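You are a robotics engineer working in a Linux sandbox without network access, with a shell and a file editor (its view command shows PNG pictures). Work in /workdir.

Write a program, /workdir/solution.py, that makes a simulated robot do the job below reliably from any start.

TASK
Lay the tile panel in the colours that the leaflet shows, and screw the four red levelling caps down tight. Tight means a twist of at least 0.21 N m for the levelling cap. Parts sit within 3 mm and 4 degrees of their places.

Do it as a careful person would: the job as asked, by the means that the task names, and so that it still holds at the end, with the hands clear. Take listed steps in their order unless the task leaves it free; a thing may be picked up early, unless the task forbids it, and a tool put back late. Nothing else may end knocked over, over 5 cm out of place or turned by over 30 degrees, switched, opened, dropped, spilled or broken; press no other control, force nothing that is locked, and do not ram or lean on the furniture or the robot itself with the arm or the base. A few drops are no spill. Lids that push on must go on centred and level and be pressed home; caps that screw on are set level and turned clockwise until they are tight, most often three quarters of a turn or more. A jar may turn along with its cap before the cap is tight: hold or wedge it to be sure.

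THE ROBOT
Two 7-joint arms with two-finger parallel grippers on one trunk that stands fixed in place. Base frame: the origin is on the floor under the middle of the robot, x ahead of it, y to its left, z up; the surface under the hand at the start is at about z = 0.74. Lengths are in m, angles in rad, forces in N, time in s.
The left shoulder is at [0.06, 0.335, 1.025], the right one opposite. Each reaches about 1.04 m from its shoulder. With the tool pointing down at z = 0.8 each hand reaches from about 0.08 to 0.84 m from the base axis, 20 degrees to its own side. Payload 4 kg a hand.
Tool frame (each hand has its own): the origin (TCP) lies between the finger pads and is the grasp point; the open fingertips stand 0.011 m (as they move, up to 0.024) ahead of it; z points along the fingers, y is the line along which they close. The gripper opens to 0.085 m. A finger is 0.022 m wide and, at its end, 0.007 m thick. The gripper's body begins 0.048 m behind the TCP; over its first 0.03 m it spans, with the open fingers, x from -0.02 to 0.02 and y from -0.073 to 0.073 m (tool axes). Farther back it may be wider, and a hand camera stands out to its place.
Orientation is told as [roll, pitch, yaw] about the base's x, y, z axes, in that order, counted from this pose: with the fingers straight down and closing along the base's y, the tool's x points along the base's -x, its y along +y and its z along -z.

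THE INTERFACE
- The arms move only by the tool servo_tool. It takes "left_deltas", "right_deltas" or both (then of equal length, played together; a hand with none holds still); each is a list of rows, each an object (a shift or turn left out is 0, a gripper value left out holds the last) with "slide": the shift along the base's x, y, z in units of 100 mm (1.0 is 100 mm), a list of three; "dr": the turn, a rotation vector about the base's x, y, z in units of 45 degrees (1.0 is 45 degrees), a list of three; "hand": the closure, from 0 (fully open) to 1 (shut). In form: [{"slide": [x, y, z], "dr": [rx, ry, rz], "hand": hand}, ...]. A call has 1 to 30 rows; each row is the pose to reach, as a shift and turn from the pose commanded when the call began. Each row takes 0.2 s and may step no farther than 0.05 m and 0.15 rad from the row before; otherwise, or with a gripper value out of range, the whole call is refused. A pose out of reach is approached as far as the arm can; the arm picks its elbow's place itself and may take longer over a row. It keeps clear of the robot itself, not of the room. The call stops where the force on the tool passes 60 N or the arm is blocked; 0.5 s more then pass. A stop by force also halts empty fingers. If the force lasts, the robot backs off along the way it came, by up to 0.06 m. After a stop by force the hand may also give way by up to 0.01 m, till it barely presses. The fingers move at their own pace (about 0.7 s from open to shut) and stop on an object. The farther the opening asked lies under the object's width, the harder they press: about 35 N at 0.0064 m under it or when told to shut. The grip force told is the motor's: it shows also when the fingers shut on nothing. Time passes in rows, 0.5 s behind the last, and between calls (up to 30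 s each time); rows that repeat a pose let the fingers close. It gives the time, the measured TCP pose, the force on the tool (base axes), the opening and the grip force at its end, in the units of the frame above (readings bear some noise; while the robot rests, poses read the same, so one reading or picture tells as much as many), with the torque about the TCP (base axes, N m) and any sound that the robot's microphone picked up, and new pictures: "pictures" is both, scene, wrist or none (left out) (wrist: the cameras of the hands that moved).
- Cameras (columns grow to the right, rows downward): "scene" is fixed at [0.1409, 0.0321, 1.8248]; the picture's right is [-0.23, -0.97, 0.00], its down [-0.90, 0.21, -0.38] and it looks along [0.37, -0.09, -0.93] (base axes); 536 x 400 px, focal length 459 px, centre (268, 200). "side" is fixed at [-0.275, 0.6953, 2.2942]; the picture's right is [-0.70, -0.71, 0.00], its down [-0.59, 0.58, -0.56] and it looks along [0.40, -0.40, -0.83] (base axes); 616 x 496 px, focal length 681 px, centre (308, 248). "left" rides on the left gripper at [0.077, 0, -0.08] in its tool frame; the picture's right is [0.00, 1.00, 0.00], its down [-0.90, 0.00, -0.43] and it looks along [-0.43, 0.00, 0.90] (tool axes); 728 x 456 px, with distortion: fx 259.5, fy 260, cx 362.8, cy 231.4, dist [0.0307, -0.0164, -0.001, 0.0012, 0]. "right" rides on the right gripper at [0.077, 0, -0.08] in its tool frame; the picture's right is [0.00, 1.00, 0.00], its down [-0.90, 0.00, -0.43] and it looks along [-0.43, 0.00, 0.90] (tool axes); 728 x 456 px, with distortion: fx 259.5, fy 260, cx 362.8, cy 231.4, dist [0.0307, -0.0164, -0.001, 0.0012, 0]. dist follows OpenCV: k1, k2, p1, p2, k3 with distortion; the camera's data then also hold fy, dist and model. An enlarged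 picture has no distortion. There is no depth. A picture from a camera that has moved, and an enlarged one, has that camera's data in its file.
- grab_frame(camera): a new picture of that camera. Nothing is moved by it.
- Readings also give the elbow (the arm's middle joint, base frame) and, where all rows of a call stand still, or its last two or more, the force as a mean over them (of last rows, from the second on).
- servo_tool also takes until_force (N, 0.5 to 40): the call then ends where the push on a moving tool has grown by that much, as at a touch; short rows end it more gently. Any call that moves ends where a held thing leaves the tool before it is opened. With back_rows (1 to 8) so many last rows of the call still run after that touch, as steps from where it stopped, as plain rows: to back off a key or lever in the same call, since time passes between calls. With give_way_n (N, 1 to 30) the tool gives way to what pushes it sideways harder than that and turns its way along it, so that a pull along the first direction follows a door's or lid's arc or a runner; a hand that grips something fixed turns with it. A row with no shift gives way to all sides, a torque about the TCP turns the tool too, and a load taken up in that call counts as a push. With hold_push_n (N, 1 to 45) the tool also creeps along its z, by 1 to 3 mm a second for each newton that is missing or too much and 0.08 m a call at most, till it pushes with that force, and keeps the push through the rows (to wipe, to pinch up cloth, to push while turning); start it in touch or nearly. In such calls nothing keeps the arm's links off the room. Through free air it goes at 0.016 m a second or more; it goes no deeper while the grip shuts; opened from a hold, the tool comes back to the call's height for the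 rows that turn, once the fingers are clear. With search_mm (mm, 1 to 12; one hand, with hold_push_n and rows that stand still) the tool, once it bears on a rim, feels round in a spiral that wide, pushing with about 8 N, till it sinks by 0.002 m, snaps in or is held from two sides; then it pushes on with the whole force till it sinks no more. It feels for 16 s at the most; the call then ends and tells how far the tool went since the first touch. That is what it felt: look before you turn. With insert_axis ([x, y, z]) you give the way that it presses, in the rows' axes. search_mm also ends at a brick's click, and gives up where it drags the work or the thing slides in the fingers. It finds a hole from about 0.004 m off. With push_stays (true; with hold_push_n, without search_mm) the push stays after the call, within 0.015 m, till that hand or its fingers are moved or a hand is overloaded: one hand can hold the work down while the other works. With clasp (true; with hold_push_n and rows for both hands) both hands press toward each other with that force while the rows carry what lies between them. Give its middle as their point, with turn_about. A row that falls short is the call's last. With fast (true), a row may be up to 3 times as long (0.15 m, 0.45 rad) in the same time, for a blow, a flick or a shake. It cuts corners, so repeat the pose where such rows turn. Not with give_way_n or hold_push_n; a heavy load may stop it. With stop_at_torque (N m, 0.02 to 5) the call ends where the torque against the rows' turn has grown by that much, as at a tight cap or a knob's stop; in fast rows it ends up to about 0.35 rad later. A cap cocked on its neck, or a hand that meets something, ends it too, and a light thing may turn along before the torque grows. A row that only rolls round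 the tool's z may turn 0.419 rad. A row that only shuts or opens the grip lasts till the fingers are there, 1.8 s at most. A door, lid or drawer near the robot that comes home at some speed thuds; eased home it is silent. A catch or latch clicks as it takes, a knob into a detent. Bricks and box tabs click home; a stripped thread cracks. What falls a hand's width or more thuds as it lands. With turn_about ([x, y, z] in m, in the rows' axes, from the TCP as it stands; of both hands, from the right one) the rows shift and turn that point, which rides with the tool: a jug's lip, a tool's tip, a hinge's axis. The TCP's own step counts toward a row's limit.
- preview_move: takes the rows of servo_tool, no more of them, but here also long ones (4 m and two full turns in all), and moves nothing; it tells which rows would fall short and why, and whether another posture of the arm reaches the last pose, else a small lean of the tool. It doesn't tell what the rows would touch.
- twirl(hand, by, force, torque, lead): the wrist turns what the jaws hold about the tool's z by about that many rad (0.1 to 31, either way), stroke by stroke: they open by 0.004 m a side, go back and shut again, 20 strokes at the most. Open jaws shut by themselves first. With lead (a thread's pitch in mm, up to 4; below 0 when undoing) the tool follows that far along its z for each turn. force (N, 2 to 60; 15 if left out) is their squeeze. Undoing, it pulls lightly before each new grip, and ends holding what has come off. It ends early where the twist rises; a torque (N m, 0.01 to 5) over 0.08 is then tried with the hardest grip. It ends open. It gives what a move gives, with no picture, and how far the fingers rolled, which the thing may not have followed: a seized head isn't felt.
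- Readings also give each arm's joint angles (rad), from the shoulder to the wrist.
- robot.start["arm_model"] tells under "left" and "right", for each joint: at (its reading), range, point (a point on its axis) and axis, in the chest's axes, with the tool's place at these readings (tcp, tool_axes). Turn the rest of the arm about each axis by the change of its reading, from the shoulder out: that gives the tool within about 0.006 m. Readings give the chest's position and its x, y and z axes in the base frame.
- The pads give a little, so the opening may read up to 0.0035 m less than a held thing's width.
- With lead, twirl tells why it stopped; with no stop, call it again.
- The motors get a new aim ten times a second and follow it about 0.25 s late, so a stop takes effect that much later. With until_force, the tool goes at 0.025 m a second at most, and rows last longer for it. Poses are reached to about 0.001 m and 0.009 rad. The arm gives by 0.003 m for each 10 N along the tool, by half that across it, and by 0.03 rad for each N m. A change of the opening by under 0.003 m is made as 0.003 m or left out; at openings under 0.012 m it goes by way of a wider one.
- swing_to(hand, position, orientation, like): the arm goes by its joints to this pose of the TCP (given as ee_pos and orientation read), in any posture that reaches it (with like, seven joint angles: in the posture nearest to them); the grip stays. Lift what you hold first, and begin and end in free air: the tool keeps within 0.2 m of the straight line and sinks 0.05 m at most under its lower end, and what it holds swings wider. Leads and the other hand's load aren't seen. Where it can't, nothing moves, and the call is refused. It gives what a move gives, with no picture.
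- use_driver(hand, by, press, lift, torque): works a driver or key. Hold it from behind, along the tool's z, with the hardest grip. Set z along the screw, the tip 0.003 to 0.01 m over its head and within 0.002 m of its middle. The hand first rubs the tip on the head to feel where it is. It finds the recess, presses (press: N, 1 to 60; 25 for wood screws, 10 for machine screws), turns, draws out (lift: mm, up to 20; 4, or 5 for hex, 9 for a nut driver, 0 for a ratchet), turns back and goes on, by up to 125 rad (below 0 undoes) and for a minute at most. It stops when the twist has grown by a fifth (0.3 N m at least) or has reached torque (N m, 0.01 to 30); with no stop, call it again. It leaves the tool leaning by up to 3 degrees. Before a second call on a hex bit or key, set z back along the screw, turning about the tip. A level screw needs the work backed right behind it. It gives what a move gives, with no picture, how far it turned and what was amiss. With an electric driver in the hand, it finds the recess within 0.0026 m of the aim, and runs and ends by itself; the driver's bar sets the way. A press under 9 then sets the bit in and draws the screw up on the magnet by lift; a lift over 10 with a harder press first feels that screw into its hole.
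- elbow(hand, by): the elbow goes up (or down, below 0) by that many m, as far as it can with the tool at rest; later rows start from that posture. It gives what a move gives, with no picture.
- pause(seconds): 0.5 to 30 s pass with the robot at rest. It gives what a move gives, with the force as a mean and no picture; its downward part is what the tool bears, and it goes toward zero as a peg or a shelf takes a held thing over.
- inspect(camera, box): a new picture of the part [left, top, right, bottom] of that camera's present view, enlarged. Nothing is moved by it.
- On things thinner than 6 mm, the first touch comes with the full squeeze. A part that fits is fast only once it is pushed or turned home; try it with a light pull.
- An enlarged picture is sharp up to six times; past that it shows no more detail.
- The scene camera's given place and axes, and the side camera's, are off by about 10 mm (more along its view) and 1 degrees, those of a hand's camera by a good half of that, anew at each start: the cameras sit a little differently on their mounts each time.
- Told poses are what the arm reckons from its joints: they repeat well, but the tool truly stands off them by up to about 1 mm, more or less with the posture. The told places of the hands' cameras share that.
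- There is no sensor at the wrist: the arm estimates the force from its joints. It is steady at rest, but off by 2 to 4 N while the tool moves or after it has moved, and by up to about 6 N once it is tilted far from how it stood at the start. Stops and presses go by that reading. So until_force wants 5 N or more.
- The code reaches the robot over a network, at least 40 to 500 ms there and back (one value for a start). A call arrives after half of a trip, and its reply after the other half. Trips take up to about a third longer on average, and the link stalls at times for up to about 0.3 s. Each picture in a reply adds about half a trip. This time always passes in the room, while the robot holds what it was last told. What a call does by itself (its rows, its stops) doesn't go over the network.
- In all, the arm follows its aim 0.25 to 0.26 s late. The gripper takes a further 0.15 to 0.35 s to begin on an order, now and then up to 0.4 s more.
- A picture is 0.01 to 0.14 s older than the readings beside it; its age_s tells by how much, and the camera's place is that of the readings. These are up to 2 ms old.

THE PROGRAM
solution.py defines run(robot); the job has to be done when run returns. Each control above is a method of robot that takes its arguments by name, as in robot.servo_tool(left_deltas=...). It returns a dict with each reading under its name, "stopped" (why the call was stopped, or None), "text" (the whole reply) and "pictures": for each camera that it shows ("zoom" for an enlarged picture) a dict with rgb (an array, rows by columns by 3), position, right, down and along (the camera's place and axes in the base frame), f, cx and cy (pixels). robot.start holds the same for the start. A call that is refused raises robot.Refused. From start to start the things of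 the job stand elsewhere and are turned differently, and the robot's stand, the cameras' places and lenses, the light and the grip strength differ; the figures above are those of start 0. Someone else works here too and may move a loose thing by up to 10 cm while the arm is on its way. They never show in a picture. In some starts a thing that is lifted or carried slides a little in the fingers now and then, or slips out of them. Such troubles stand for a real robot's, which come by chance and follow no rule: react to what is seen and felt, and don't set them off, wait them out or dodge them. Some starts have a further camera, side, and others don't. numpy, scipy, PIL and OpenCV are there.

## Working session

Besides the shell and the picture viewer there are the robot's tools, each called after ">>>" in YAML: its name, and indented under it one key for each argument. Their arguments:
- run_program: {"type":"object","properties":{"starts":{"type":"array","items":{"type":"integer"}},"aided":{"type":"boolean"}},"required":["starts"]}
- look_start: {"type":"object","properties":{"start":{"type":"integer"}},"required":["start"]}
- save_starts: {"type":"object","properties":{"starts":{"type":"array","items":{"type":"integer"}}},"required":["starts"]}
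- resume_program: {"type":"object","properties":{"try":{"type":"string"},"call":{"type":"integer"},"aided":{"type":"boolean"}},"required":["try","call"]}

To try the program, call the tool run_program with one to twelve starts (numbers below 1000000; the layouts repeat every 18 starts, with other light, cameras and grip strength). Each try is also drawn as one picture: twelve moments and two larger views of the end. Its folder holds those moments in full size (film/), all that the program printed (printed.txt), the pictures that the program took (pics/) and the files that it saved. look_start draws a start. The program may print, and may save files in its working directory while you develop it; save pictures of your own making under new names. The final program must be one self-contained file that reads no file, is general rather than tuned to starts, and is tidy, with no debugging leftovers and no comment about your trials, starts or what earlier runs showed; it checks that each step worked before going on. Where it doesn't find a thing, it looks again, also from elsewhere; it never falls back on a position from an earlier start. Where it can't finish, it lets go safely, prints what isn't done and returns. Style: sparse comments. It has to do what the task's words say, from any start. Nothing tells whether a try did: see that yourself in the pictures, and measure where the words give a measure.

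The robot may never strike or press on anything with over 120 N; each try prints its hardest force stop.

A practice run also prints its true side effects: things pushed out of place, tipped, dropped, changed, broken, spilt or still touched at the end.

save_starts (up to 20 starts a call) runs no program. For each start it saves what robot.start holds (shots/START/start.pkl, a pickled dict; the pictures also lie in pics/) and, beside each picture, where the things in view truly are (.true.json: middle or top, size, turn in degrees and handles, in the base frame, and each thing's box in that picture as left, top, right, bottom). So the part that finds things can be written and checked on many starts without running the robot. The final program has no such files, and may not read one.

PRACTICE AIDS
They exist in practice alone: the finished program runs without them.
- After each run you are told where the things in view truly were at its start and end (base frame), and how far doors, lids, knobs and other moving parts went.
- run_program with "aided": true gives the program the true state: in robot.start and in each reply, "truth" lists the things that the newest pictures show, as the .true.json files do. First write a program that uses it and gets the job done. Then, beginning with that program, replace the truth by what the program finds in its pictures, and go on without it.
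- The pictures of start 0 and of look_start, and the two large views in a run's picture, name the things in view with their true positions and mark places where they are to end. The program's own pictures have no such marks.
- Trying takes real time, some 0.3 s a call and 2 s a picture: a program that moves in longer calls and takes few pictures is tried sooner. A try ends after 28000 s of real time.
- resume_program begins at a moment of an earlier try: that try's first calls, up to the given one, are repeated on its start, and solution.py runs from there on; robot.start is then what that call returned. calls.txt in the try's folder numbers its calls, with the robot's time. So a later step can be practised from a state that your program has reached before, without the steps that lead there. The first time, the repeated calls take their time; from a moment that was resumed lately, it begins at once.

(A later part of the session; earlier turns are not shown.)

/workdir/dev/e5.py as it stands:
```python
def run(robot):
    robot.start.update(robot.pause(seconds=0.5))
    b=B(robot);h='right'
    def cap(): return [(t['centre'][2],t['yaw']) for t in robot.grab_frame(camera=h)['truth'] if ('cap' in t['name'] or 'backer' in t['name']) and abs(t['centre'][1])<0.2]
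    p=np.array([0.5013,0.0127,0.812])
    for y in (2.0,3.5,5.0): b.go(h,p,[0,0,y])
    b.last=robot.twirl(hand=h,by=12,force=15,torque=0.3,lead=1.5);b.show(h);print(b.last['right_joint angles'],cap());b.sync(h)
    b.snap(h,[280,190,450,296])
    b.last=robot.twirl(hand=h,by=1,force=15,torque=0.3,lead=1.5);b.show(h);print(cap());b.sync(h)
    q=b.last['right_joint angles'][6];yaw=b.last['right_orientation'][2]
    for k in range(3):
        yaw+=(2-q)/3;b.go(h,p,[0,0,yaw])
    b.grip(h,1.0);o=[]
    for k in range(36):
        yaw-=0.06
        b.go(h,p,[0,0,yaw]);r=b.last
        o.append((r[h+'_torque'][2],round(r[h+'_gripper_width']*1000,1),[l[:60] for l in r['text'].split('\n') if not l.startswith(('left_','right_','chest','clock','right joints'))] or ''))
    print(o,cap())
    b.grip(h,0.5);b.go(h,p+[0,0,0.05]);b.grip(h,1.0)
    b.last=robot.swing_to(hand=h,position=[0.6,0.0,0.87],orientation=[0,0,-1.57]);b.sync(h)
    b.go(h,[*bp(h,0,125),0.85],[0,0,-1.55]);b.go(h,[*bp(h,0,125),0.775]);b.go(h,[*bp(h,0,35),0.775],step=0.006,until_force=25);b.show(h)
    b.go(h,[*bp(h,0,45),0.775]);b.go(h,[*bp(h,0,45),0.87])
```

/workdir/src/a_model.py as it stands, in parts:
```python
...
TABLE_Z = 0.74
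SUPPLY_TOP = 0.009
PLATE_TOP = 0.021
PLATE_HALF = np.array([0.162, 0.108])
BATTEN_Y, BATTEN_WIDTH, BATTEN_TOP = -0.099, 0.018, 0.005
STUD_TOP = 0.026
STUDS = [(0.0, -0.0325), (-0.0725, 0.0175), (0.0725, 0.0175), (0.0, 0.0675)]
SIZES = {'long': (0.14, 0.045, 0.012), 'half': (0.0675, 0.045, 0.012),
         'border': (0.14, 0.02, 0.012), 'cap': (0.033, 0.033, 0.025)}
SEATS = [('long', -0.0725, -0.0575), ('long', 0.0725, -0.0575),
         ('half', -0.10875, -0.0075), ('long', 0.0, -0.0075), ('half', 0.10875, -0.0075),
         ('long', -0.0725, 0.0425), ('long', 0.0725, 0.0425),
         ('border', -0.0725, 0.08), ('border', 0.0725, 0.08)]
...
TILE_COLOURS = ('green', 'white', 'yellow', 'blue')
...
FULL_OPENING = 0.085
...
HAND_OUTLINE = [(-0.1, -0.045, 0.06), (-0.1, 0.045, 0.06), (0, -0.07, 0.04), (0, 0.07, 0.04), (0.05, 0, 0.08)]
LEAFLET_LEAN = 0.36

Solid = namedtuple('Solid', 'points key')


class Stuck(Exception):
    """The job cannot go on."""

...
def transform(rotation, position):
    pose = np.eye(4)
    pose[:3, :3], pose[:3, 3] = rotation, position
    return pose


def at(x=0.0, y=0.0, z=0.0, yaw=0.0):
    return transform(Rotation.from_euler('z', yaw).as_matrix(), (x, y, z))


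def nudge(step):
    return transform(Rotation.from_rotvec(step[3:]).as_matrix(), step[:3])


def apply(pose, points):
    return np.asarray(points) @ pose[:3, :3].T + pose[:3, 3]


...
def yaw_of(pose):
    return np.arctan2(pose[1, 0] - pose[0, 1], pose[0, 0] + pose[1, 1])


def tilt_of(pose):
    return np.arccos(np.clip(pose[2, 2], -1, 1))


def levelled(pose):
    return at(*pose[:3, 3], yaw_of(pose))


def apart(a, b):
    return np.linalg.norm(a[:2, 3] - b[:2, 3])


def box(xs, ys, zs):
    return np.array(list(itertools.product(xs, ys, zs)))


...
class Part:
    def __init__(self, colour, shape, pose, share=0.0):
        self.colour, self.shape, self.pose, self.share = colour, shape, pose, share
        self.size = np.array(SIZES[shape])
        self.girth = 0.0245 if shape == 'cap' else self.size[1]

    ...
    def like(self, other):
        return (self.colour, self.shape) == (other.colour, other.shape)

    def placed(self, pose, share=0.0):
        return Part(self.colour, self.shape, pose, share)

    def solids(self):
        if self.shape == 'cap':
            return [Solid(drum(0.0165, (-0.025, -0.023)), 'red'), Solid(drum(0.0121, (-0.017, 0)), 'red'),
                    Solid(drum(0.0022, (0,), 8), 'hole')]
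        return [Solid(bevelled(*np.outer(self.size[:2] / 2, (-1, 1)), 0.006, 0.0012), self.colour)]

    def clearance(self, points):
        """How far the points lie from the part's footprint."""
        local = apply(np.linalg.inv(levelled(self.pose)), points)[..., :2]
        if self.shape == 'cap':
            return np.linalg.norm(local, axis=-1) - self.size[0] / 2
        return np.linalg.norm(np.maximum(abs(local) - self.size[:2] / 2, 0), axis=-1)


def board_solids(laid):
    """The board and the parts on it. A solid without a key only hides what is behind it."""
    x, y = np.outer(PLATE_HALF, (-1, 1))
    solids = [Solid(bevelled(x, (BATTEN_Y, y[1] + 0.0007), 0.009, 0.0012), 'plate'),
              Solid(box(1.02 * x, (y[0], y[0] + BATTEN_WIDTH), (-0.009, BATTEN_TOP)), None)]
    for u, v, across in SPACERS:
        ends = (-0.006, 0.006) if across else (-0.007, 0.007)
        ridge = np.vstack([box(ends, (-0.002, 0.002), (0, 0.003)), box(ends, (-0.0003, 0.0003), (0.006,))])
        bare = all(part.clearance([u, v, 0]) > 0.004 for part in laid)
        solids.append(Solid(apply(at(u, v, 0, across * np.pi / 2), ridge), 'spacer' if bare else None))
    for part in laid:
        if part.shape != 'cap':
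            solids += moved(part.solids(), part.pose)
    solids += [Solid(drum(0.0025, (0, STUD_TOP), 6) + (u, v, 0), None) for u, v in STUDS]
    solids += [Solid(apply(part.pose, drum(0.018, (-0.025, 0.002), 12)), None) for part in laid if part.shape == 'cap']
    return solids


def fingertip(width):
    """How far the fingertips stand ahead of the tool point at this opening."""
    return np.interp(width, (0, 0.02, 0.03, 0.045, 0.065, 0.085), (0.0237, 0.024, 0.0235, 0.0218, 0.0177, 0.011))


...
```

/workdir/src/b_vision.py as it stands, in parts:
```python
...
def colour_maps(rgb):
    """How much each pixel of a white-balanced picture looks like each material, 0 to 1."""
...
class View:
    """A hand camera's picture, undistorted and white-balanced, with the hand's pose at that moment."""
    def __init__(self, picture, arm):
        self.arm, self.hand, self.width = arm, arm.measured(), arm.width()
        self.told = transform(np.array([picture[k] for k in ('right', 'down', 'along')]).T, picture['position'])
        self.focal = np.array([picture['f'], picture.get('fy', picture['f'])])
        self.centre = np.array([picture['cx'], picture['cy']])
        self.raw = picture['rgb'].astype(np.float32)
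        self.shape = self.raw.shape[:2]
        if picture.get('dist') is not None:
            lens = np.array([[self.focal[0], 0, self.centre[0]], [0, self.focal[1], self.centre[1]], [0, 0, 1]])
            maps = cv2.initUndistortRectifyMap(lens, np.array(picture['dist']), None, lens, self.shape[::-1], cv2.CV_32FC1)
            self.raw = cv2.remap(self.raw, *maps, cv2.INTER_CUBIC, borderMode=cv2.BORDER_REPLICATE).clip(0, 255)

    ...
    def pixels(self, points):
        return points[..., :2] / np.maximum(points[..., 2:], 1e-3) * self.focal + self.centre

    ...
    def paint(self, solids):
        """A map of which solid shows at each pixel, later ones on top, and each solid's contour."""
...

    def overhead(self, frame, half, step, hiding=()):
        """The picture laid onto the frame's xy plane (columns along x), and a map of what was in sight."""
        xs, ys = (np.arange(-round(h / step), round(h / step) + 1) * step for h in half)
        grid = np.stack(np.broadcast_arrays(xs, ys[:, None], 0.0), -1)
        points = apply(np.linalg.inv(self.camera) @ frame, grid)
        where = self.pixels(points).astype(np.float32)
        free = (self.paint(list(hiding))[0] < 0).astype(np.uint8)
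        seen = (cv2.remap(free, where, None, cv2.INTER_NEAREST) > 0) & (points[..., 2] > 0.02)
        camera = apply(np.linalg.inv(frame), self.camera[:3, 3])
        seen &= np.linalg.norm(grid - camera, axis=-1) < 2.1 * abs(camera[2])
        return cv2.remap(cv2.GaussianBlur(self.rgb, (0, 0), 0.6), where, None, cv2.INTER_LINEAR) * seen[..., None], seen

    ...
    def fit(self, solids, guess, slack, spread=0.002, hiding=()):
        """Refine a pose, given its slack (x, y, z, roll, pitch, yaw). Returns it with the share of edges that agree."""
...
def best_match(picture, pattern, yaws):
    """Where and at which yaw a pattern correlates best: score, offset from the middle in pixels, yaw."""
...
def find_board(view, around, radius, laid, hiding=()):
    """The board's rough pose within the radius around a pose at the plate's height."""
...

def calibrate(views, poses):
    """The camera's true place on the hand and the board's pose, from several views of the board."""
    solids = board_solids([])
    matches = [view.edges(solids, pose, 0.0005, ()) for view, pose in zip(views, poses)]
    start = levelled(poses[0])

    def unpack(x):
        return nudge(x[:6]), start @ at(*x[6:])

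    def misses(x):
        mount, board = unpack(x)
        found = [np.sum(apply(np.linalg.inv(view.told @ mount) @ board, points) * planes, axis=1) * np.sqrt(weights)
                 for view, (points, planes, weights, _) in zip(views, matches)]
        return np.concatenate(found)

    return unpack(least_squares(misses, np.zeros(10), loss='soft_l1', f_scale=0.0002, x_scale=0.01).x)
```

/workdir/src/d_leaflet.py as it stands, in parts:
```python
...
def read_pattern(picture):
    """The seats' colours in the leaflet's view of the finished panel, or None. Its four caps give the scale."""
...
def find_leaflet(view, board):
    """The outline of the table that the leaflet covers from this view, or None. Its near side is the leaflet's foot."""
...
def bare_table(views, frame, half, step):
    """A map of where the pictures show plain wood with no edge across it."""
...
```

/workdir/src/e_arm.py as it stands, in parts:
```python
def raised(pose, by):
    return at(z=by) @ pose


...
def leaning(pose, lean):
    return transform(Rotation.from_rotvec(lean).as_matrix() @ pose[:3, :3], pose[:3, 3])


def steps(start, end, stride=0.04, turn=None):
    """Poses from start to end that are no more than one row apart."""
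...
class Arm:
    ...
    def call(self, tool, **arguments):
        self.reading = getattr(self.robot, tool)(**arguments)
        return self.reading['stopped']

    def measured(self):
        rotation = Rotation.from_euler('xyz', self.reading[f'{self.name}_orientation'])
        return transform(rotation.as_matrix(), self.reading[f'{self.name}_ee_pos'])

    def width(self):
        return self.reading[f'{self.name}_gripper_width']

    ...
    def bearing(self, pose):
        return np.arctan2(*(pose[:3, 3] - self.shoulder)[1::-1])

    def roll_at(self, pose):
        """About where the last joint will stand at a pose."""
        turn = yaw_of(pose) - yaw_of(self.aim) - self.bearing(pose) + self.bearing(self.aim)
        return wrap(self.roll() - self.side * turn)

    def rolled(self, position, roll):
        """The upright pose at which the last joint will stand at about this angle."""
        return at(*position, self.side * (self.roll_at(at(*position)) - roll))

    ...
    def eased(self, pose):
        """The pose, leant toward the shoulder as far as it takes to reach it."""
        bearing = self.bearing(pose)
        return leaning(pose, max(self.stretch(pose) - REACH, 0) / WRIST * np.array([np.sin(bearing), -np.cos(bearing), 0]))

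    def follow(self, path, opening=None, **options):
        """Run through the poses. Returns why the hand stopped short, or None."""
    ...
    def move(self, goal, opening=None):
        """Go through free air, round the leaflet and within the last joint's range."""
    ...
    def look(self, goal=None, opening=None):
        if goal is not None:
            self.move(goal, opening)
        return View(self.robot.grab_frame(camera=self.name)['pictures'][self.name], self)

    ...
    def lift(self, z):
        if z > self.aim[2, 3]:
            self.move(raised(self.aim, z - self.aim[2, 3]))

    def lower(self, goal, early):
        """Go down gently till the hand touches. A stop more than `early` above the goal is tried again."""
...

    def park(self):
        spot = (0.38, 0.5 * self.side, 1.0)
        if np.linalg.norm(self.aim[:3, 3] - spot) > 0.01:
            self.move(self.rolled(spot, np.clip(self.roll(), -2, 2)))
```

View /workdir/v/a.png

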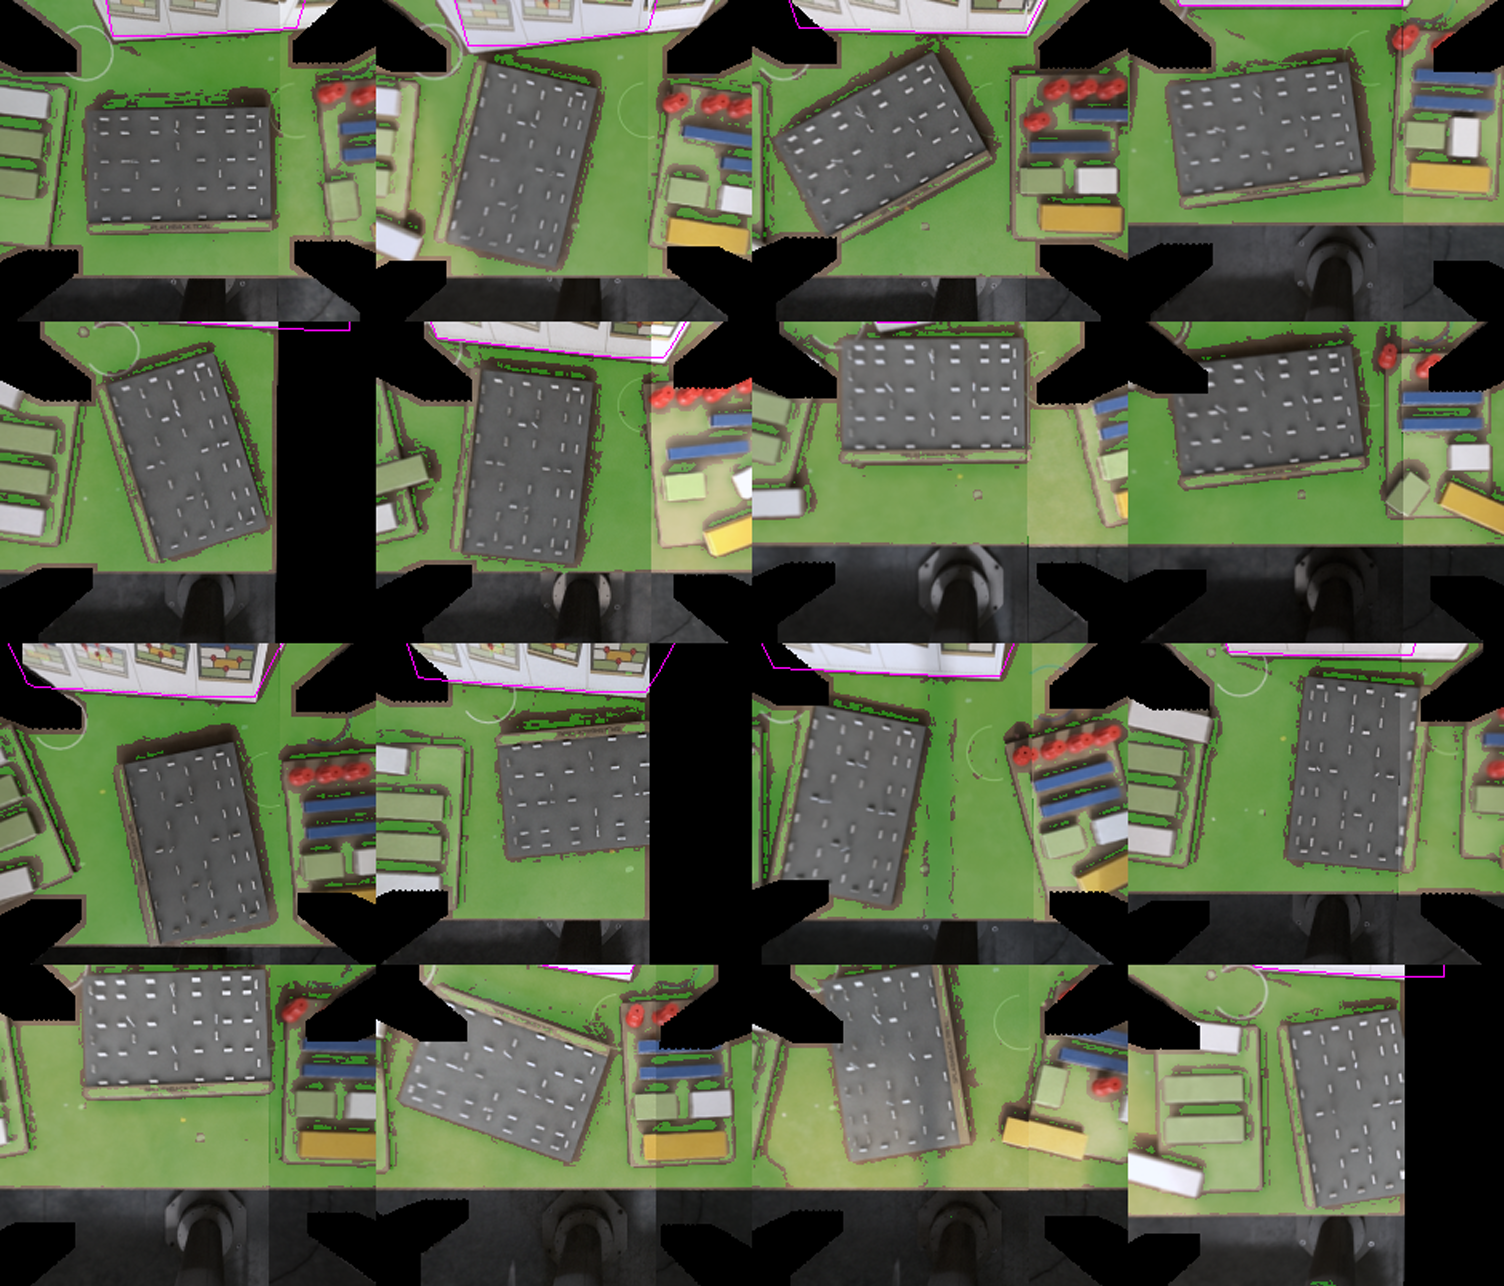

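```bash
cd /workdir && python3 - <<'E'
s=open('src/a_model.py').read()
s=s.replace("""'cap': (0.033, 0.033, 0.025)}""","""'cap': (0.033, 0.033, 0.025),
         'board': (0.33, 0.216, PLATE_TOP), 'stud': (0.005, 0.005, STUD_TOP)}""")
s=s.replace("""STUD_TOP = 0.026
""","""STUD_TOP, SPACER_TOP = 0.026, 0.006
PITCH, FREE_TURNS, TORQUE = 0.0015, 3.5, 0.3
""")
s=s.replace("box(ends, (-0.0003, 0.0003), (0.006,))","box(ends, (-0.0003, 0.0003), (SPACER_TOP,))")
s=s.replace("""    def solids(self):
""","""    def within(self, frame):
        return self.placed(frame @ self.pose, self.share)

    def top(self):
        \"\"\"Points spread over the part's top.\"\"\"
        return apply(self.pose, box(np.linspace(-0.35, 0.35, 5), (-0.25, 0.25), (0,)) * self.size)

    def overlaps(self, other):
        return max((self.clearance(other.top()) <= 0).mean(), (other.clearance(self.top()) <= 0).mean()) > 0.4

    def cover(self):
        \"\"\"A solid that hides the part and its rim.\"\"\"
        xs, ys = np.outer(self.size[:2] / 2 + 0.002, (-1, 1))
        return Solid(apply(self.pose, box(xs, ys, (-self.size[2], 0.001))), None)

    def solids(self):
""")
open('src/a_model.py','w').write(s)

s=open('src/b_vision.py').read()
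s=s.replace("""        self.arm, self.hand, self.width = arm, arm.measured(), arm.width()
        self.told = transform(np.array([picture[k] for k in ('right', 'down', 'along')]).T, picture['position'])
""","""        self.arm, self.hand, self.width = arm, arm.measured(), arm.width()
        self.told = transform(np.array([picture[k] for k in ('right', 'down', 'along')]).T, picture['position'])
""")
s=s.replace("""    def overhead(self""","""    def shows(self, points):
        \"\"\"The share of the points that are in the picture and not behind the gripper.\"\"\"
        where = self.pixels(apply(np.linalg.inv(self.camera), points)).astype(np.float32)
        return cv2.remap((self.paint([])[0] < 0).astype(np.uint8), where[None], None, cv2.INTER_NEAREST).mean()

    def overhead(self""")
open('src/b_vision.py','w').write(s)
E
cat > src/c_find.py <<'E'


def along_sight(view, pose, z):
    """The pose slid along the camera's line of sight to the given height."""
    camera = view.camera[:3, 3]
    return transform(pose[:3, :3], camera + (pose[:3, 3] - camera) * (z - camera[2]) / (pose[2, 3] - camera[2]))


def fit_part(view, part, levels):
    """Fit a part near its rough pose: flat on one of the levels if that explains the picture, else tilted."""
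    solids, is_cap = part.solids(), part.shape == 'cap'
    spin = 1e-4 if is_cap else 0.1
    to_middle = at(z=-part.size[2] / 2 * is_cap)
    fits = []
    for level in levels:
        top = level + part.size[2]
        guess = along_sight(view, part.pose @ to_middle, top + to_middle[2, 3]) @ np.linalg.inv(to_middle)
        fits.append(part.placed(*view.fit(solids, guess, (0.01, 0.01, 1e-4, 5e-4, 5e-4, spin), 0.004)))
    flat = max(fits, key=lambda fit: fit.share)
    if flat.share > (0.72 if is_cap else 0.85):
        return flat
    leans = [(0, 0)] + is_cap * [(0.5 * np.cos(a), 0.5 * np.sin(a)) for a in np.arange(6) * np.pi / 3]
    for lean in leans:
        pose = flat.pose @ to_middle @ nudge([0, 0, 0, *lean, 0]) @ np.linalg.inv(to_middle)
        for spread in (0.004, 0.0015):
            pose, share = view.fit(solids, pose, (0.01, 0.01, 0.005, 0.2, 0.2, spin), spread)
        fits.append(part.placed(pose, share - 0.12))
    return max(fits, key=lambda fit: fit.share)


def fit_held(view, part):
    """Fit a part between the fingers, in the hand's frame. It may have slid along the pads or swung about them."""
    solids, is_cap = part.solids(), part.shape == 'cap'
    start = view.hand @ part.pose
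    fits = [view.fit(solids, start @ at(x), (0.01, 0.001, 1e-4, 1e-4, 5e-4, 0.002), 0.002) for x in (0, -0.005, 0.005)]
    if max(share for _, share in fits) < (0.6 if is_cap else 0.8):
        for x, z, pitch in itertools.product((0, -0.012, 0.012), (0, -0.004), (0, -0.15, 0.15)):
            pose = start @ nudge([x, 0, z, 0, pitch, 0])
            for spread in (0.004, 0.0015):
                pose, share = view.fit(solids, pose, (0.01, 0.0005, 0.003, 1e-4, 0.1, 0.002), spread)
            fits.append((pose, share - 0.1))
    pose, share = max(fits, key=lambda fit: fit[1])
    return part.placed(np.linalg.inv(view.hand) @ pose, share)


def match_part(part, layer, step):
    """A part's rough pose in an overhead colour layer that is centred on part.pose, or None."""
    half = part.size[:2] / 2
    xs, ys = (np.arange(-round(h / step), round(h / step) + 1) * step for h in half + 0.008)
    if part.shape == 'cap':
        bump = np.exp(-(xs ** 2 + ys[:, None] ** 2) / 0.013 ** 2)
        score, offset, _ = best_match(layer, (bump / bump.sum()).astype(np.float32), [0])
        return part.placed(part.pose @ at(*offset * step, half[0] * 0.7)) if score > 0.3 else None
    outside = np.maximum(abs(xs) - half[0], abs(ys[:, None]) - half[1])
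    inner, ring = outside < 0, outside > 0.001
    pattern = (inner / inner.sum() - ring / ring.sum()).astype(np.float32)
    score, offset, yaw = best_match(layer, pattern, np.radians(np.arange(0, 180, 3)))
    return part.placed(part.pose @ at(*offset * step, 0, yaw)) if score > 1.1 else None


def find_parts(view, levels, laid):
    """The tiles and caps that lie about in a picture on one of the levels, apart from those that are laid."""
    height = view.camera[2, 3] - levels[0]
    step, half = height / 220, min(0.45, 1.6 * height)
    frame = at(*view.camera[:2, 3], np.mean(levels) + 0.014, yaw_of(view.hand))
    rgb, in_sight = view.overhead(frame, (half, half), step)
    maps, margin, parts = colour_maps(rgb), int(0.1 / step), []
    for colour in TILE_COLOURS + ('red',):
        known = [part.cover() for part in laid if part.colour == colour]
        seen = view.overhead(frame, (half, half), step, known)[1] if known else in_sight
        mask = ((maps[colour] > 0.5) & seen).astype(np.uint8)
        mask = cv2.morphologyEx(mask, cv2.MORPH_OPEN, np.ones((int(0.009 / step) | 1,) * 2))
        count, labels, stats, _ = cv2.connectedComponentsWithStats(mask)
        for index in range(1, count):
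            left, top, wide, high, area = stats[index]
            if not 0.0005 < area * step ** 2 < 0.025:
                continue
            own = cv2.dilate((labels == index).astype(np.uint8), np.ones((5, 5))) > 0
            layer = np.pad((2 * maps[colour] * own - 1) * seen, margin).astype(np.float32)
            layer = layer[top:top + high + 2 * margin, left:left + wide + 2 * margin]
            middle = frame @ at(*(np.array([left + (wide - 1) / 2, top + (high - 1) / 2]) - (len(seen) - 1) / 2) * step)
            xs, ys = ((np.arange(n) - (n - 1) / 2) * step for n in layer.shape[::-1])
            grid = apply(middle, np.stack(np.broadcast_arrays(xs, ys[:, None], 0.0), -1))
            for shape in {'red': ['cap'], 'blue': ['border'], 'yellow': ['long']}.get(colour, ['long', 'half']):
                while (layer > 0).sum() * step ** 2 > 0.55 * SIZES[shape][0] * SIZES[shape][1]:
                    part = match_part(Part(colour, shape, middle), layer, step)
                    if part is None:
                        break
                    ends = apply(part.pose, box((-1, 1), (0,), (0,)) * (part.size[0] / 2 + 0.008))
                    layer[part.clearance(grid) < 0.008] = -1
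                    if view.shows(ends) == 1 and np.linalg.norm(ends - view.camera[:3, 3], axis=1).max() < 1.6 * height:
                        parts.append(fit_part(view, part, levels))
    return [part for part in parts if part.share > 0.5]
E
cat > src/f_job.py <<'E'


def grips(part):
    """Poses that the part may take in the hand."""
    if part.shape == 'cap':
        return [at(z=0.012 - fingertip(part.girth))]
    offsets = (0, -0.01, 0.01, -0.02, 0.02, -0.035, 0.035)
    return [at(x, 0, 0.005 - fingertip(part.girth)) for x in offsets if abs(x) < part.size[0] / 2 - 0.02]


def hand_poses(part, grip):
    count = 12 if part.shape == 'cap' else 2
    return [part.pose @ at(yaw=2 * np.pi * k / count) @ np.linalg.inv(grip) for k in range(count)]


def finger_room(hand, opening, things):
    """How far the fingertips stay from those of the things that stand higher than they do."""
    sides = np.outer((-1, 1), opening / 2 + np.array([0, 0.004, 0.008])).ravel()
    tips = apply(hand, box(np.linspace(-0.011, 0.011, 5), sides, (-fingertip(opening),)))
    return min([thing.clearance(tips).min() for thing in things if thing.top()[:, 2].max() > tips[:, 2].min() + 0.002], default=1)


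def strain(arm, hand, reach):
    """Zero for an easy pose, more near the arm's limits or the leaflet, infinite beyond them."""
    roll, stretch, room = abs(arm.roll_at(hand)), arm.stretch(hand), arm.room(hand)
    if roll > 2.6 or stretch > reach or room < 0.015:
        return np.inf
    return max(roll - 2.1, 0) + 30 * max(stretch - 0.705, 0) + 20 * max(0.045 - room, 0)


class Job:
    def __init__(self, robot):
        self.robot = robot
        self.arms = [Arm(robot, 'left'), Arm(robot, 'right')]
        self.table, self.board, self.leaflet, self.bare = TABLE_Z, None, None, None
        self.goals, self.laid, self.loose, self.failed = [], [], [], []

    def use(self, arm):
        for other in self.arms:
            if other is not arm:
                other.park()

    def studs(self, board):
        return [Part(None, 'stud', board @ at(u, v, STUD_TOP)) for u, v in STUDS]

    def things(self):
        """Everything that a finger could land on."""
        fixed = [Part(None, 'board', self.board)] + self.studs(self.board) + [part.within(self.board) for part in self.laid]
        return fixed + self.loose

    def on_board(self, part):
        return Part(None, 'board', self.board).clearance(part.pose[:3, 3]) <= 0

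    def carry_height(self, arm):
        """The tool's height at which what it holds clears everything on the table."""
        if arm.held is None:
            return self.table + PLATE_TOP + 0.075
        lowest = min(apply(arm.aim, arm.held.cover().points)[:, 2].min(), arm.aim[2, 3] - 0.025)
        return arm.aim[2, 3] - lowest + self.table + PLATE_TOP + (0.05 if arm.held.shape == 'cap' else HOVER)

    # Looking

    def spot_board(self, view, around, radius, hiding=()):
        rough = find_board(view, around, radius, [part for part in self.laid if part.shape != 'cap'], hiding)
        return view.fit(board_solids(self.laid), rough, (0.01, 0.01, 0.01, 0.02, 0.02, 0.03), 0.003, hiding)

    def follow_board(self, view, hiding=()):
        """Refine the board's pose. False if the picture does not show it where it was."""
        guess = at(*self.board[:2, 3], self.table + PLATE_TOP, yaw_of(self.board))
        pose, share = view.fit(board_solids(self.laid), guess, (0.003, 0.003, 0.0003, 0.001, 0.001, 0.02), 0.002, hiding)
        if share > 0.45:
            self.board = pose
        return share > 0.45

    def refind_board(self, arm):
        """Look for the board from higher up."""
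        for x, y in ((0, 0), (-0.06, 0.08), (-0.06, -0.08)):
            spot = self.reachable(arm, self.board[:2, 3] + (x, y), 0.62)
            view = arm.look(arm.rolled((*spot, self.table + 0.22), arm.side * (1 - 10 * y)))
            hiding = [arm.held.within(view.hand).cover()] if arm.held else []
            pose, share = self.spot_board(view, self.board, 0.14, hiding)
            if share > 0.4:
                self.board = pose
                if self.follow_board(view, hiding):
                    return view
        raise Stuck('the backer board was not found')

    @staticmethod
    def reachable(arm, spot, reach):
        away = spot - arm.shoulder[:2]
        return arm.shoulder[:2] + away * min(1, reach / np.linalg.norm(away))

    def calibrate(self, arm):
        """Find the board, and from several views of it the true place of the hand's camera. Returns the overview."""
        for x, y in ((0.55, 0.02), (0.6, 0.1), (0.5, -0.06), (0.55, 0.02)):
            overview = arm.look(at(x, y * arm.side, self.table + 0.29, arm.side * np.pi / 2))
            pose, share = self.spot_board(overview, at(x + 0.03, y * arm.side, self.table + PLATE_TOP), 0.22)
            if share < 0.4:
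                continue
            rgb, seen = overview.overhead(pose, (0.1, 0.06), 0.002)
            cast = np.median(rgb[seen], axis=0) * arm.cast
            arm.cast = np.float32(cast / cast.mean())
            views, poses = [overview], [pose]
            spot = (*self.reachable(arm, pose[:2, 3], 0.6), self.table + 0.12)
            for roll, lean, toward in ((2.3, 0.3, -0.8), (0.9, -0.3, -0.8), (-0.6, 0.3, 0.8), (-2.1, -0.3, 0.8)):
                toward += arm.bearing(at(*spot))
                view = arm.look(leaning(arm.rolled(spot, roll), lean * np.array([-np.sin(toward), np.cos(toward), 0])))
                pose, share = self.spot_board(view, poses[0], 0.03)
                if share > 0.4:
                    views.append(view)
                    poses.append(pose)
            if len(views) > 3:
                arm.mount, self.board = calibrate(views, poses)
                if abs(self.board[2, 3] - PLATE_TOP - TABLE_Z) < 0.02:
                    self.table = self.board[2, 3] - PLATE_TOP
                    if all(self.follow_board(view) for view in views[::-1]):
                        return overview
                arm.mount = np.eye(4)
        raise Stuck('the backer board was not found')

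    def read_leaflet(self, arm):
        for x, y in ((0.58, 0.08), (0.55, -0.04), (0.6, 0.16), (0.5, 0.05)):
            view = arm.look(leaning(at(x, y, self.table + 0.31), (0, -0.6, 0)))
            outline = find_leaflet(view, self.board)
            if outline is None:
                continue
            self.leaflet = outline
            for each in self.arms:
                each.leaflet = outline
            where = view.pixels(apply(np.linalg.inv(view.camera), np.c_[outline, np.full(len(outline), self.table)]))
            corners = np.clip([where.min(0) - 12, where.max(0) + 12], 0, view.shape[::-1])
            colours = read_pattern(self.robot.inspect(camera=arm.name, box=corners.astype(int).ravel().tolist())['pictures']['zoom'])
            if colours:
                tiles = [Part(colour, shape, at(u, v, SIZES[shape][2])) for colour, (shape, u, v) in zip(colours, SEATS)]
                caps = [Part('red', 'cap', at(u, v, SIZES['long'][2] + SIZES['cap'][2])) for u, v in STUDS]
                self.goals = tiles + caps
                return
        raise Stuck('the leaflet could not be read')

    def parts_in(self, view):
        """The loose parts in a picture, the nearest to the camera first."""
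        laid, plate = [part.within(self.board) for part in self.laid], self.table + PLATE_TOP
        parts = [part for part in find_parts(view, (self.table, self.table + SUPPLY_TOP), laid) if not self.on_board(part)]
        if Part(None, 'board', self.board).clearance(view.hand[:3, 3]) < 0.12:
            levels = (plate, plate + SPACER_TOP, plate + SIZES['long'][2])
            parts += [part for part in find_parts(view, levels, laid)
                      if self.on_board(part) and not any(part.overlaps(other) for other in parts)]
        return [part for part in parts if any(arm.stretch(part.pose) < 0.85 for arm in self.arms) and part.pose[0, 3] > 0.22
                and cv2.pointPolygonTest(self.leaflet, tuple(part.pose[:2, 3]), True) < -0.01]

    def note(self, view):
        """Bring the list of loose parts up to date with a picture."""
        found = self.parts_in(view)
        gone = [part for part in self.loose if apart(part.pose, view.hand) < 0.1 and view.shows(part.top()) > 0.7]
        self.loose = found + [part for part in self.loose if part not in gone and not any(part.overlaps(new) for new in found)]

    def take_stock(self, views):
        sightings = [(apart(part.pose, view.camera), part) for view in views for part in self.parts_in(view)]
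        self.loose = []
        for _, part in sorted(sightings, key=lambda sighting: sighting[0]):
            if not any(part.overlaps(other) for other in self.loose):
                self.loose.append(part)

    def survey(self, shift):
        """Look over the whole table again, each time from somewhat different places."""
        views = []
        for arm in self.arms:
            self.use(arm)
            for y in (0.42, 0.22, 0.02):
                views.append(arm.look(at(0.53 + shift, y * arm.side, self.table + 0.29, arm.side * np.pi / 2), FULL_OPENING))
            if not self.follow_board(views[-1]):
                self.refind_board(arm)
        self.take_stock(views)

    def prepare(self):
        views = []
        for arm in self.arms[::-1]:
            views.append(arm.look(at(0.55, 0.36 * arm.side, self.table + 0.29, arm.side * np.pi / 2), FULL_OPENING))
            arm.park()
        for arm in self.arms[::-1]:
            self.use(arm)
            views.append(self.calibrate(arm))
        self.read_leaflet(self.arms[0])
        self.bare = bare_table(views[2:], at(*MAP_MIDDLE, self.table), MAP_HALF, MAP_STEP)
        self.take_stock(views)

    # Planning

    def seat_options(self, arm, goal, grip, board):
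        """The hand's poses that put a part held in this grip into its place, each with its cost."""
        options, studs = [], self.studs(board)
        hands = hand_poses(goal.placed(levelled(board @ goal.pose)), grip)
        for hand in hands:
            cost = strain(arm, hand, 0.715) + 2 * tilt_of(hand) + (np.inf if tilt_of(hand) > 0.25 else 0)
            if goal.shape == 'cap':
                cost += 0.3 * abs(arm.side * arm.roll_at(hand) + 1.9) + (np.inf if min(map(arm.room, hands)) < 0.015 else 0)
            else:
                room = finger_room(hand, goal.girth + 0.002, studs)
                cost += 0.05 * abs(arm.roll_at(hand) - arm.roll()) + (np.inf if room < 0.002 else 100 * max(0.006 - room, 0))
            options.append((cost, hand))
        return options

    def seat_cost(self, arm, goal, grip, board):
        return min(cost for cost, _ in self.seat_options(arm, goal, grip, board))

    def seat_pose(self, arm, goal):
        cost, hand = min(self.seat_options(arm, goal, arm.held.pose, self.board), key=lambda option: option[0])
        return hand if np.isfinite(cost) else None

    def plan(self, goal, parts, arms):
        """The easiest way to take a part for this place: arm, part, the hand's pose and its opening. Or None."""
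        options = []
        for arm, grip in itertools.product(arms, grips(goal)):
            onward = min(self.seat_cost(arm, goal, grip, self.board), 4) + 6 * abs(grip[0, 3] + 0.003)
            for part in filter(goal.like, parts):
                others = [thing for thing in self.things() if thing is not part and apart(thing.pose, part.pose) < 0.3]
                for hand in hand_poses(part, grip):
                    cost = onward + strain(arm, hand, 0.765) + 0.05 * abs(arm.roll_at(hand) - arm.roll())
                    if not np.isfinite(cost):
                        continue
                    room, gap = max((min(gap, finger_room(hand, part.girth + 2 * gap, others)), gap)
                                    for gap in (0.007, 0.005, 0.003, 0.002))
                    cost += 300 * max(0.004 - room, 0) + 6 * (room < 0.0005) + 5 * abs(hand[2, 1]) - 20 * self.on_board(part)
                    cost += 100 * max(self.table + 0.065 - apply(hand, HAND_OUTLINE)[:, 2].min(), 0)
                    cost += sum(1.5 for tried in self.failed if abs(tried - hand).max() < 0.2 and apart(tried, hand) < 0.007)
                    options.append((cost, arm, part, hand, part.girth + 2 * gap))
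        return min(options, key=lambda option: option[0])[1:] if options else None

    def free_spots(self, part, arms):
        """Poses on the table with room for the part and for fingers, the best first."""
        xs, ys = (m + np.arange(-round(h / MAP_STEP), round(h / MAP_STEP) + 1) * MAP_STEP for m, h in zip(MAP_MIDDLE, MAP_HALF))
        grid = np.stack(np.broadcast_arrays(xs, ys[:, None], self.table), -1)
        blocked = np.float32(~self.bare + 20 * sum(thing.clearance(grid) < 0.003 for thing in self.things()))
        far = sum(np.maximum(np.linalg.norm(grid[..., :2] - arm.shoulder[:2], axis=-1) - 0.69, 0) for arm in arms)
        offsets = np.arange(-35, 36) * MAP_STEP
        around = np.stack(np.broadcast_arrays(offsets, offsets[:, None], 0.0), -1)
        spots = []
        for yaw in np.arange(12) * np.pi / 12:
            distance = part.placed(at(yaw=yaw)).clearance(around)
            kernel = np.float32((distance < 0.006) + (distance < 0.016) + 0.03 * (distance < 0.035))
            costs = cv2.filter2D(blocked, -1, kernel / kernel.sum(), borderType=cv2.BORDER_REPLICATE)
            costs = (costs + 5 * far + 0.1 * abs(grid[..., 1]))[::3, ::3]
            for index in np.argsort(costs, axis=None)[:15]:
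                spots.append((costs.flat[index], at(*grid[::3, ::3].reshape(-1, 3)[index] + (0, 0, part.size[2]), yaw)))
        return [pose for _, pose in sorted(spots, key=lambda spot: spot[0])]

    # Handling

    def fetch(self, goal):
        """Get a part for this place into a hand. Returns that arm."""
        surveys = iter((0.0, 0.05, -0.05))
        for _ in range(12):
            plan = self.plan(goal, self.loose, self.arms)
            if plan is None:
                shift = next(surveys, None)
                if shift is None:
                    break
                self.survey(shift)
                continue
            arm, part, hand, _ = plan
            self.use(arm)
            self.note(arm.look(at(*part.pose[:2, 3], self.table + 0.1 + 0.02 * self.on_board(part), yaw_of(hand)), FULL_OPENING))
            near = [other for other in self.loose if apart(other.pose, part.pose) < 0.02 and other.like(goal) and other is not part]
            if near:
                plan = self.plan(goal, near, [arm])
                if plan and self.pick(*plan):
                    return arm
            else:
                self.loose = [other for other in self.loose if other is not part]
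                self.note(arm.look(at(*self.reachable(arm, part.pose[:2, 3], 0.64), self.table + 0.22, yaw_of(hand))))
        raise Stuck(f'no {goal} could be picked up')

    def pick(self, arm, part, hand, opening):
        hand = arm.eased(hand)
        above = hand @ at(z=0.022 if part.shape == 'cap' else 0.016)
        arm.move(transform(above[:3, :3], (*above[:2, 3], max(arm.aim[2, 3], above[2, 3]))), opening)
        arm.move(above)
        if arm.lower(hand, 0.003) < 0.003:
            arm.grip(part.girth - SQUEEZE)
            if abs(arm.width() - part.girth) < 0.004:
                seen = np.linalg.inv(arm.measured()) @ part.pose
                arm.held = part.placed(nudge([seen[0, 3], 0, seen[2, 3], 0, np.arctan2(seen[0, 2], seen[2, 2]), 0]))
                self.loose.remove(part)
                arm.lift(self.carry_height(arm))
                arm.held = fit_held(arm.look(), arm.held)
                return True
            arm.grip(max(opening, arm.width() + 0.004))
        self.failed.append(hand)
        arm.lift(self.carry_height(arm))
        return False

    def release(self, arm):
        girth, arm.held = arm.held.girth, None
        arm.grip(girth + 0.004)
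        arm.lift(self.carry_height(arm))

    def set_down(self, arm, goal):
        """Put the held part on the table, where the arm that reaches its place can take it afresh."""
        taker = min(self.arms, key=lambda each: min(self.seat_cost(each, goal, grip, self.board) for grip in grips(goal)))
        for spot in self.free_spots(arm.held, (arm, taker)):
            part = goal.placed(spot)
            hand = min(hand_poses(part, arm.held.pose), key=lambda pose: strain(arm, pose, 0.76) + 0.1 * abs(arm.roll_at(pose) - arm.roll()))
            if strain(arm, hand, 0.76) == np.inf or any(apart(tried, hand) < 0.03 for tried in self.failed):
                continue
            arm.move(raised(hand, self.carry_height(arm) - hand[2, 3]))
            arm.move(raised(hand, 0.03))
            if arm.lower(arm.eased(raised(hand, -0.003)), 0.006) < 0.015:
                self.loose.append(arm.held.within(arm.measured()))
                self.release(arm)
                return
            self.failed.append(hand)
            arm.lift(self.carry_height(arm))
        raise Stuck(f'there is no room to hand over the {goal}')

    def hover(self, arm, goal):
        """Line the held part up over its place. Returns the hand's pose with the part seated, or None."""
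        hand = self.seat_pose(arm, goal)
        for _ in range(5):
            if hand is None:
                return None
            view = arm.look(raised(hand, HOVER))
            arm.held = fit_held(view, arm.held)
            found = self.follow_board(view, [arm.held.within(view.hand).cover()])
            if not found:
                self.refind_board(arm)
            before, hand = hand, self.seat_pose(arm, goal)
            if found and hand is not None and apart(before, hand) < 0.006 and abs(before - hand).max() < 0.05:
                return hand
        return None

    def put_in(self, arm, goal):
        """Lower the held part into its place. False if it is still in the hand."""
        for attempt in range(3):
            hand = self.hover(arm, goal)
            if hand is None:
                break
            beside = [np.sign(goal.pose[1, 3] - v) for u, v in STUDS if 0 < goal.clearance([u, v, 0]) < 0.003]
            arm.move(at(*self.board[:2, 1] * 0.0015 * sum(beside)) @ raised(hand, HOVER - 0.004))
            if goal.shape == 'cap':
                if arm.lower(hand, 0.01) < 0.01:
                    self.screw(arm)
                    return True
            elif arm.lower(raised(hand, -0.002), 0.009) < 0.01:
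                self.release(arm)
                return True
            arm.lift(self.carry_height(arm))
        return False

    def screw(self, arm):
        """Run the cap down in long strokes of the wrist, then tighten it."""
        cap, arm.held = arm.held.within(arm.aim), None
        axis, left = cap.pose[:3, 3] - cap.pose[:3, 2] * 0.02, FREE_TURNS * 2 * np.pi
        height = cap.pose[2, 3] - grips(cap)[0][2, 3]
        while True:
            angle = min(2.3 - arm.side * arm.roll(), left)
            stopped = arm.spin(axis, -angle, PITCH, stop_at_torque=TORQUE)
            left, height = left - angle, height - angle * PITCH / (2 * np.pi)
            arm.grip(cap.girth + 0.012)
            arm.follow(steps(arm.aim, at(*axis[:2], height, yaw_of(arm.aim))))
            arm.spin(axis, np.floor((arm.side * arm.roll() + 2.3) / LOBE) * LOBE, 0)
            if stopped or left < 0.01:
                break
            arm.grip(cap.girth - SQUEEZE)
        for _ in range(3):
            stopped = arm.call('twirl', hand=arm.name, by=12, force=15, torque=TORQUE, lead=PITCH * 1000)
            arm.aim = arm.measured()
            if stopped:
                break
        self.tight = 'twist' in (stopped or '')
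        arm.lift(self.carry_height(arm))

    def seated(self, view, goal):
        """Whether the picture shows the part in its place."""
        expected = goal.within(self.board)
        found = fit_part(view, expected, [expected.pose[2, 3] - goal.size[2]])
        off = np.linalg.inv(expected.pose) @ found.pose
        turned = 0 if goal.shape == 'cap' else abs(yaw_of(off))
        return found.share > 0.45 and np.linalg.norm(off[:3, 3]) < 0.0025 and max(turned, tilt_of(off)) < 0.05

    def install(self, goal):
        for _ in range(8):
            try:
                arm = self.fetch(goal)
                if not self.put_in(arm, goal):
                    self.set_down(arm, goal)
                    continue
                view = arm.look()
                if not self.follow_board(view, [goal.within(self.board).cover()]):
                    view = self.refind_board(arm)
                if self.seated(view, goal) and (goal.shape != 'cap' or self.tight):
                    self.laid.append(goal)
                    self.failed = []
                    return
            except Dropped as drop:
                arm, = drop.args
                arm.held = None
                arm.lift(self.carry_height(arm))
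            self.note(arm.look(at(*self.reachable(arm, arm.aim[:2, 3], 0.68), self.table + 0.2, yaw_of(arm.aim)), FULL_OPENING))
        raise Stuck(f'the {goal} would not go into its place')

    # Moving the board

    def pull_near(self):
        """Pull the board by its batten till an arm reaches every place. Returns the shift."""
        axes = np.vstack([self.board[:3, :2].T, -self.board[:3, :2].T])
        toward = axes[np.argmin(axes[:, 0])] * (1, 1, 0)
        for distance in np.arange(0, 0.15, 0.01):
            board = at(*toward * distance) @ self.board
            if all(any(self.seat_cost(arm, goal, grip, board) < 2 for arm in self.arms for grip in grips(goal)) for goal in self.goals):
                break
        else:
            raise Stuck('the board is out of reach')
        if distance == 0:
            return np.zeros(3)
        shift = toward * (distance + 0.008)
        holds = [at(u, BATTEN_Y, BATTEN_TOP - 0.0035 + fingertip(BATTEN_WIDTH), yaw) for u in (0, -0.066, 0.066, -0.15, 0.15) for yaw in (0, np.pi)]
        arm, hold = min(itertools.product(self.arms, holds),
                        key=lambda pair: strain(pair[0], self.board @ pair[1], 0.75) + 3 * abs(pair[1][0, 3]))
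        self.use(arm)
        for _ in range(3):
            if not self.follow_board(arm.look(raised(levelled(self.board @ hold), 0.055), BATTEN_WIDTH + 0.012)):
                self.refind_board(arm)
                continue
            hand = arm.eased(levelled(self.board @ hold))
            arm.move(raised(hand, 0.015))
            arm.lower(hand, 0.002)
            arm.grip(0)
            gripped = abs(arm.width() - BATTEN_WIDTH) < 0.004
            if gripped:
                arm.follow(steps(arm.aim, at(*shift) @ arm.aim, 0.005))
                self.board = at(*(arm.measured() - hand)[:2, 3]) @ self.board
            arm.grip(BATTEN_WIDTH + 0.012)
            arm.lift(self.carry_height(arm))
            if gripped:
                self.refind_board(arm)
                return shift
        raise Stuck('the board could not be pulled within reach')

    def push_back(self, shift):
        """Push the board back to where it stood, with the open fingers against its near edge."""
        distance = np.linalg.norm(shift)
        if distance < 0.025:
            return
        away = -shift / distance
        depth = abs(self.board[:3, :2].T @ away) @ PLATE_HALF
        spot = self.board[:3, 3] - away * (depth + 0.025)
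        hands = [at(*spot[:2], self.table + 0.008 + fingertip(FULL_OPENING), np.arctan2(away[1], away[0]) + yaw) for yaw in (0, np.pi)]
        arm, hand = min(itertools.product(self.arms, hands), key=lambda pair: strain(pair[0], at(*-shift) @ pair[1], 0.75))
        self.use(arm)
        arm.move(raised(hand, 0.08), FULL_OPENING)
        arm.move(raised(hand, 0.025))
        if arm.lower(hand, 0.006) < 0.006:
            arm.follow(steps(arm.aim, at(*-shift) @ arm.aim, 0.005), until_force=35)
            self.board = at(*(arm.measured() - hand)[:2, 3] - away[:2] * 0.014) @ self.board
            arm.move(at(*away * -0.012) @ arm.aim)
        arm.lift(self.carry_height(arm))
        self.refind_board(arm)

    # The whole job

    def review(self):
        """Look the panel over and strike off what is not in its place. True if all is well."""
        doubtful = list(self.laid)
        for arm in sorted(self.arms, key=lambda each: apart(each.aim, self.board)):
            self.use(arm)
            for u, roll in ((-0.07, 1.5), (0.07, 1.5), (0, -1.5)):
                spot = self.reachable(arm, apply(self.board, (u, 0, 0))[:2], 0.68)
                view = arm.look(arm.rolled((*spot, self.table + 0.17), roll), FULL_OPENING)
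                if not self.follow_board(view):
                    view = self.refind_board(arm)
                doubtful = [part for part in doubtful if not self.seated(view, part)]
                if not doubtful:
                    return True
        self.laid = [part for part in self.laid if part not in doubtful]
        self.note(view)
        return False

    def work(self):
        self.prepare()
        shift = self.pull_near()
        for goals in (self.goals[:len(SEATS)], self.goals):
            for _ in range(3):
                for goal in goals:
                    if goal not in self.laid:
                        self.install(goal)
                if self.review():
                    break
        self.push_back(shift)

    def stand_clear(self):
        for arm in self.arms:
            if arm.held:
                part, arm.held = arm.held, None
                arm.lower(raised(arm.aim, self.table + 0.02 - arm.aim[2, 3]), 0.2)
                arm.grip(part.girth + 0.006)
            arm.lift(self.carry_height(arm))
            arm.park()


def run(robot):
    job = Job(robot)
    try:
        job.work()
    except (Stuck, robot.Refused) as trouble:
        print(f'Stopped: {trouble}.')
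    job.stand_clear()
    missing = [str(goal) for goal in job.goals if goal not in job.laid]
    if missing or not job.goals:
        print('Not done:', ', '.join(missing) or 'the whole panel')
    else:
        print('The panel is laid and its four caps are tight.')
E
python3 - <<'E'
s=open('/workdir/src/a_model.py').read()
s=s.replace("LEAFLET_LEAN = 0.36\n","""LEAFLET_LEAN = 0.36
SQUEEZE = 0.0075
HOVER = 0.038

# The stretch of table between the arms where parts are handed over.
MAP_MIDDLE, MAP_HALF, MAP_STEP = (0.55, 0.0), (0.3, 0.35), 0.003
""").replace("PITCH, FREE_TURNS, TORQUE = 0.0015, 3.5, 0.3","PITCH, LOBE, FREE_TURNS, TORQUE = 0.0015, np.pi / 3, 3.5, 0.3")
open('/workdir/src/a_model.py','w').write(s)
s=open('/workdir/src/e_arm.py').read()
s=s.replace("""    def park(self):""","""    def spin(self, axis, angle, pitch, **options):
        \"\"\"Turn about the upright through a point, rising by the pitch with each turn to the left.\"\"\"
        centred = np.linalg.norm(self.aim[:2, 3] - axis[:2]) < 1e-4 and tilt_of(self.aim) < 1e-3
        turns = np.linspace(0, angle, int(abs(angle) / (0.4 if centred else 0.14)) + 2)[1:]
        return self.follow([at(*axis[:2], pitch * turn / (2 * np.pi), turn) @ at(*-axis[:2]) @ self.aim for turn in turns], **options)

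    def park(self):""")
open('/workdir/src/e_arm.py','w').write(s)
E
cat > dev/dbg.py <<'E'


# ---- development wrapper
import pickle, time, traceback
np.set_printoptions(suppress=True, linewidth=200)
LOG, J = [], {}
def say(*a):
    line = '%6.1f ' % J['job'].clock + ' '.join(str(x) for x in a)
    J['f'].write(line + '\n'); J['f'].flush()
def p6(p): return '[%.4f %.4f %.4f y%.3f t%.3f]' % (*p[:3, 3], yaw_of(p), tilt_of(p))
def d6(a, b):
    d = np.linalg.inv(a) @ b
    return np.r_[d[:3, 3] * 1000, Rotation.from_matrix(d[:3, :3]).as_rotvec() * 1000].round(1)
def patch(cls, name):
    def deco(f):
        old = getattr(cls, name)
        setattr(cls, name, lambda self, *a, **k: f(old, self, *a, **k))
    return deco
@patch(Arm, 'call')
def _(old, self, tool, **k):
    r = old(self, tool, **k); J['job'].clock = self.reading['clock']; J['n'] += 1
    extra = {x: v for x, v in self.reading.items() if not x.startswith(('left_', 'right_', 'chest', 'left joints', 'right joints')) and x not in ('stopped', 'text', 'clock', 'pictures', 'truth')}
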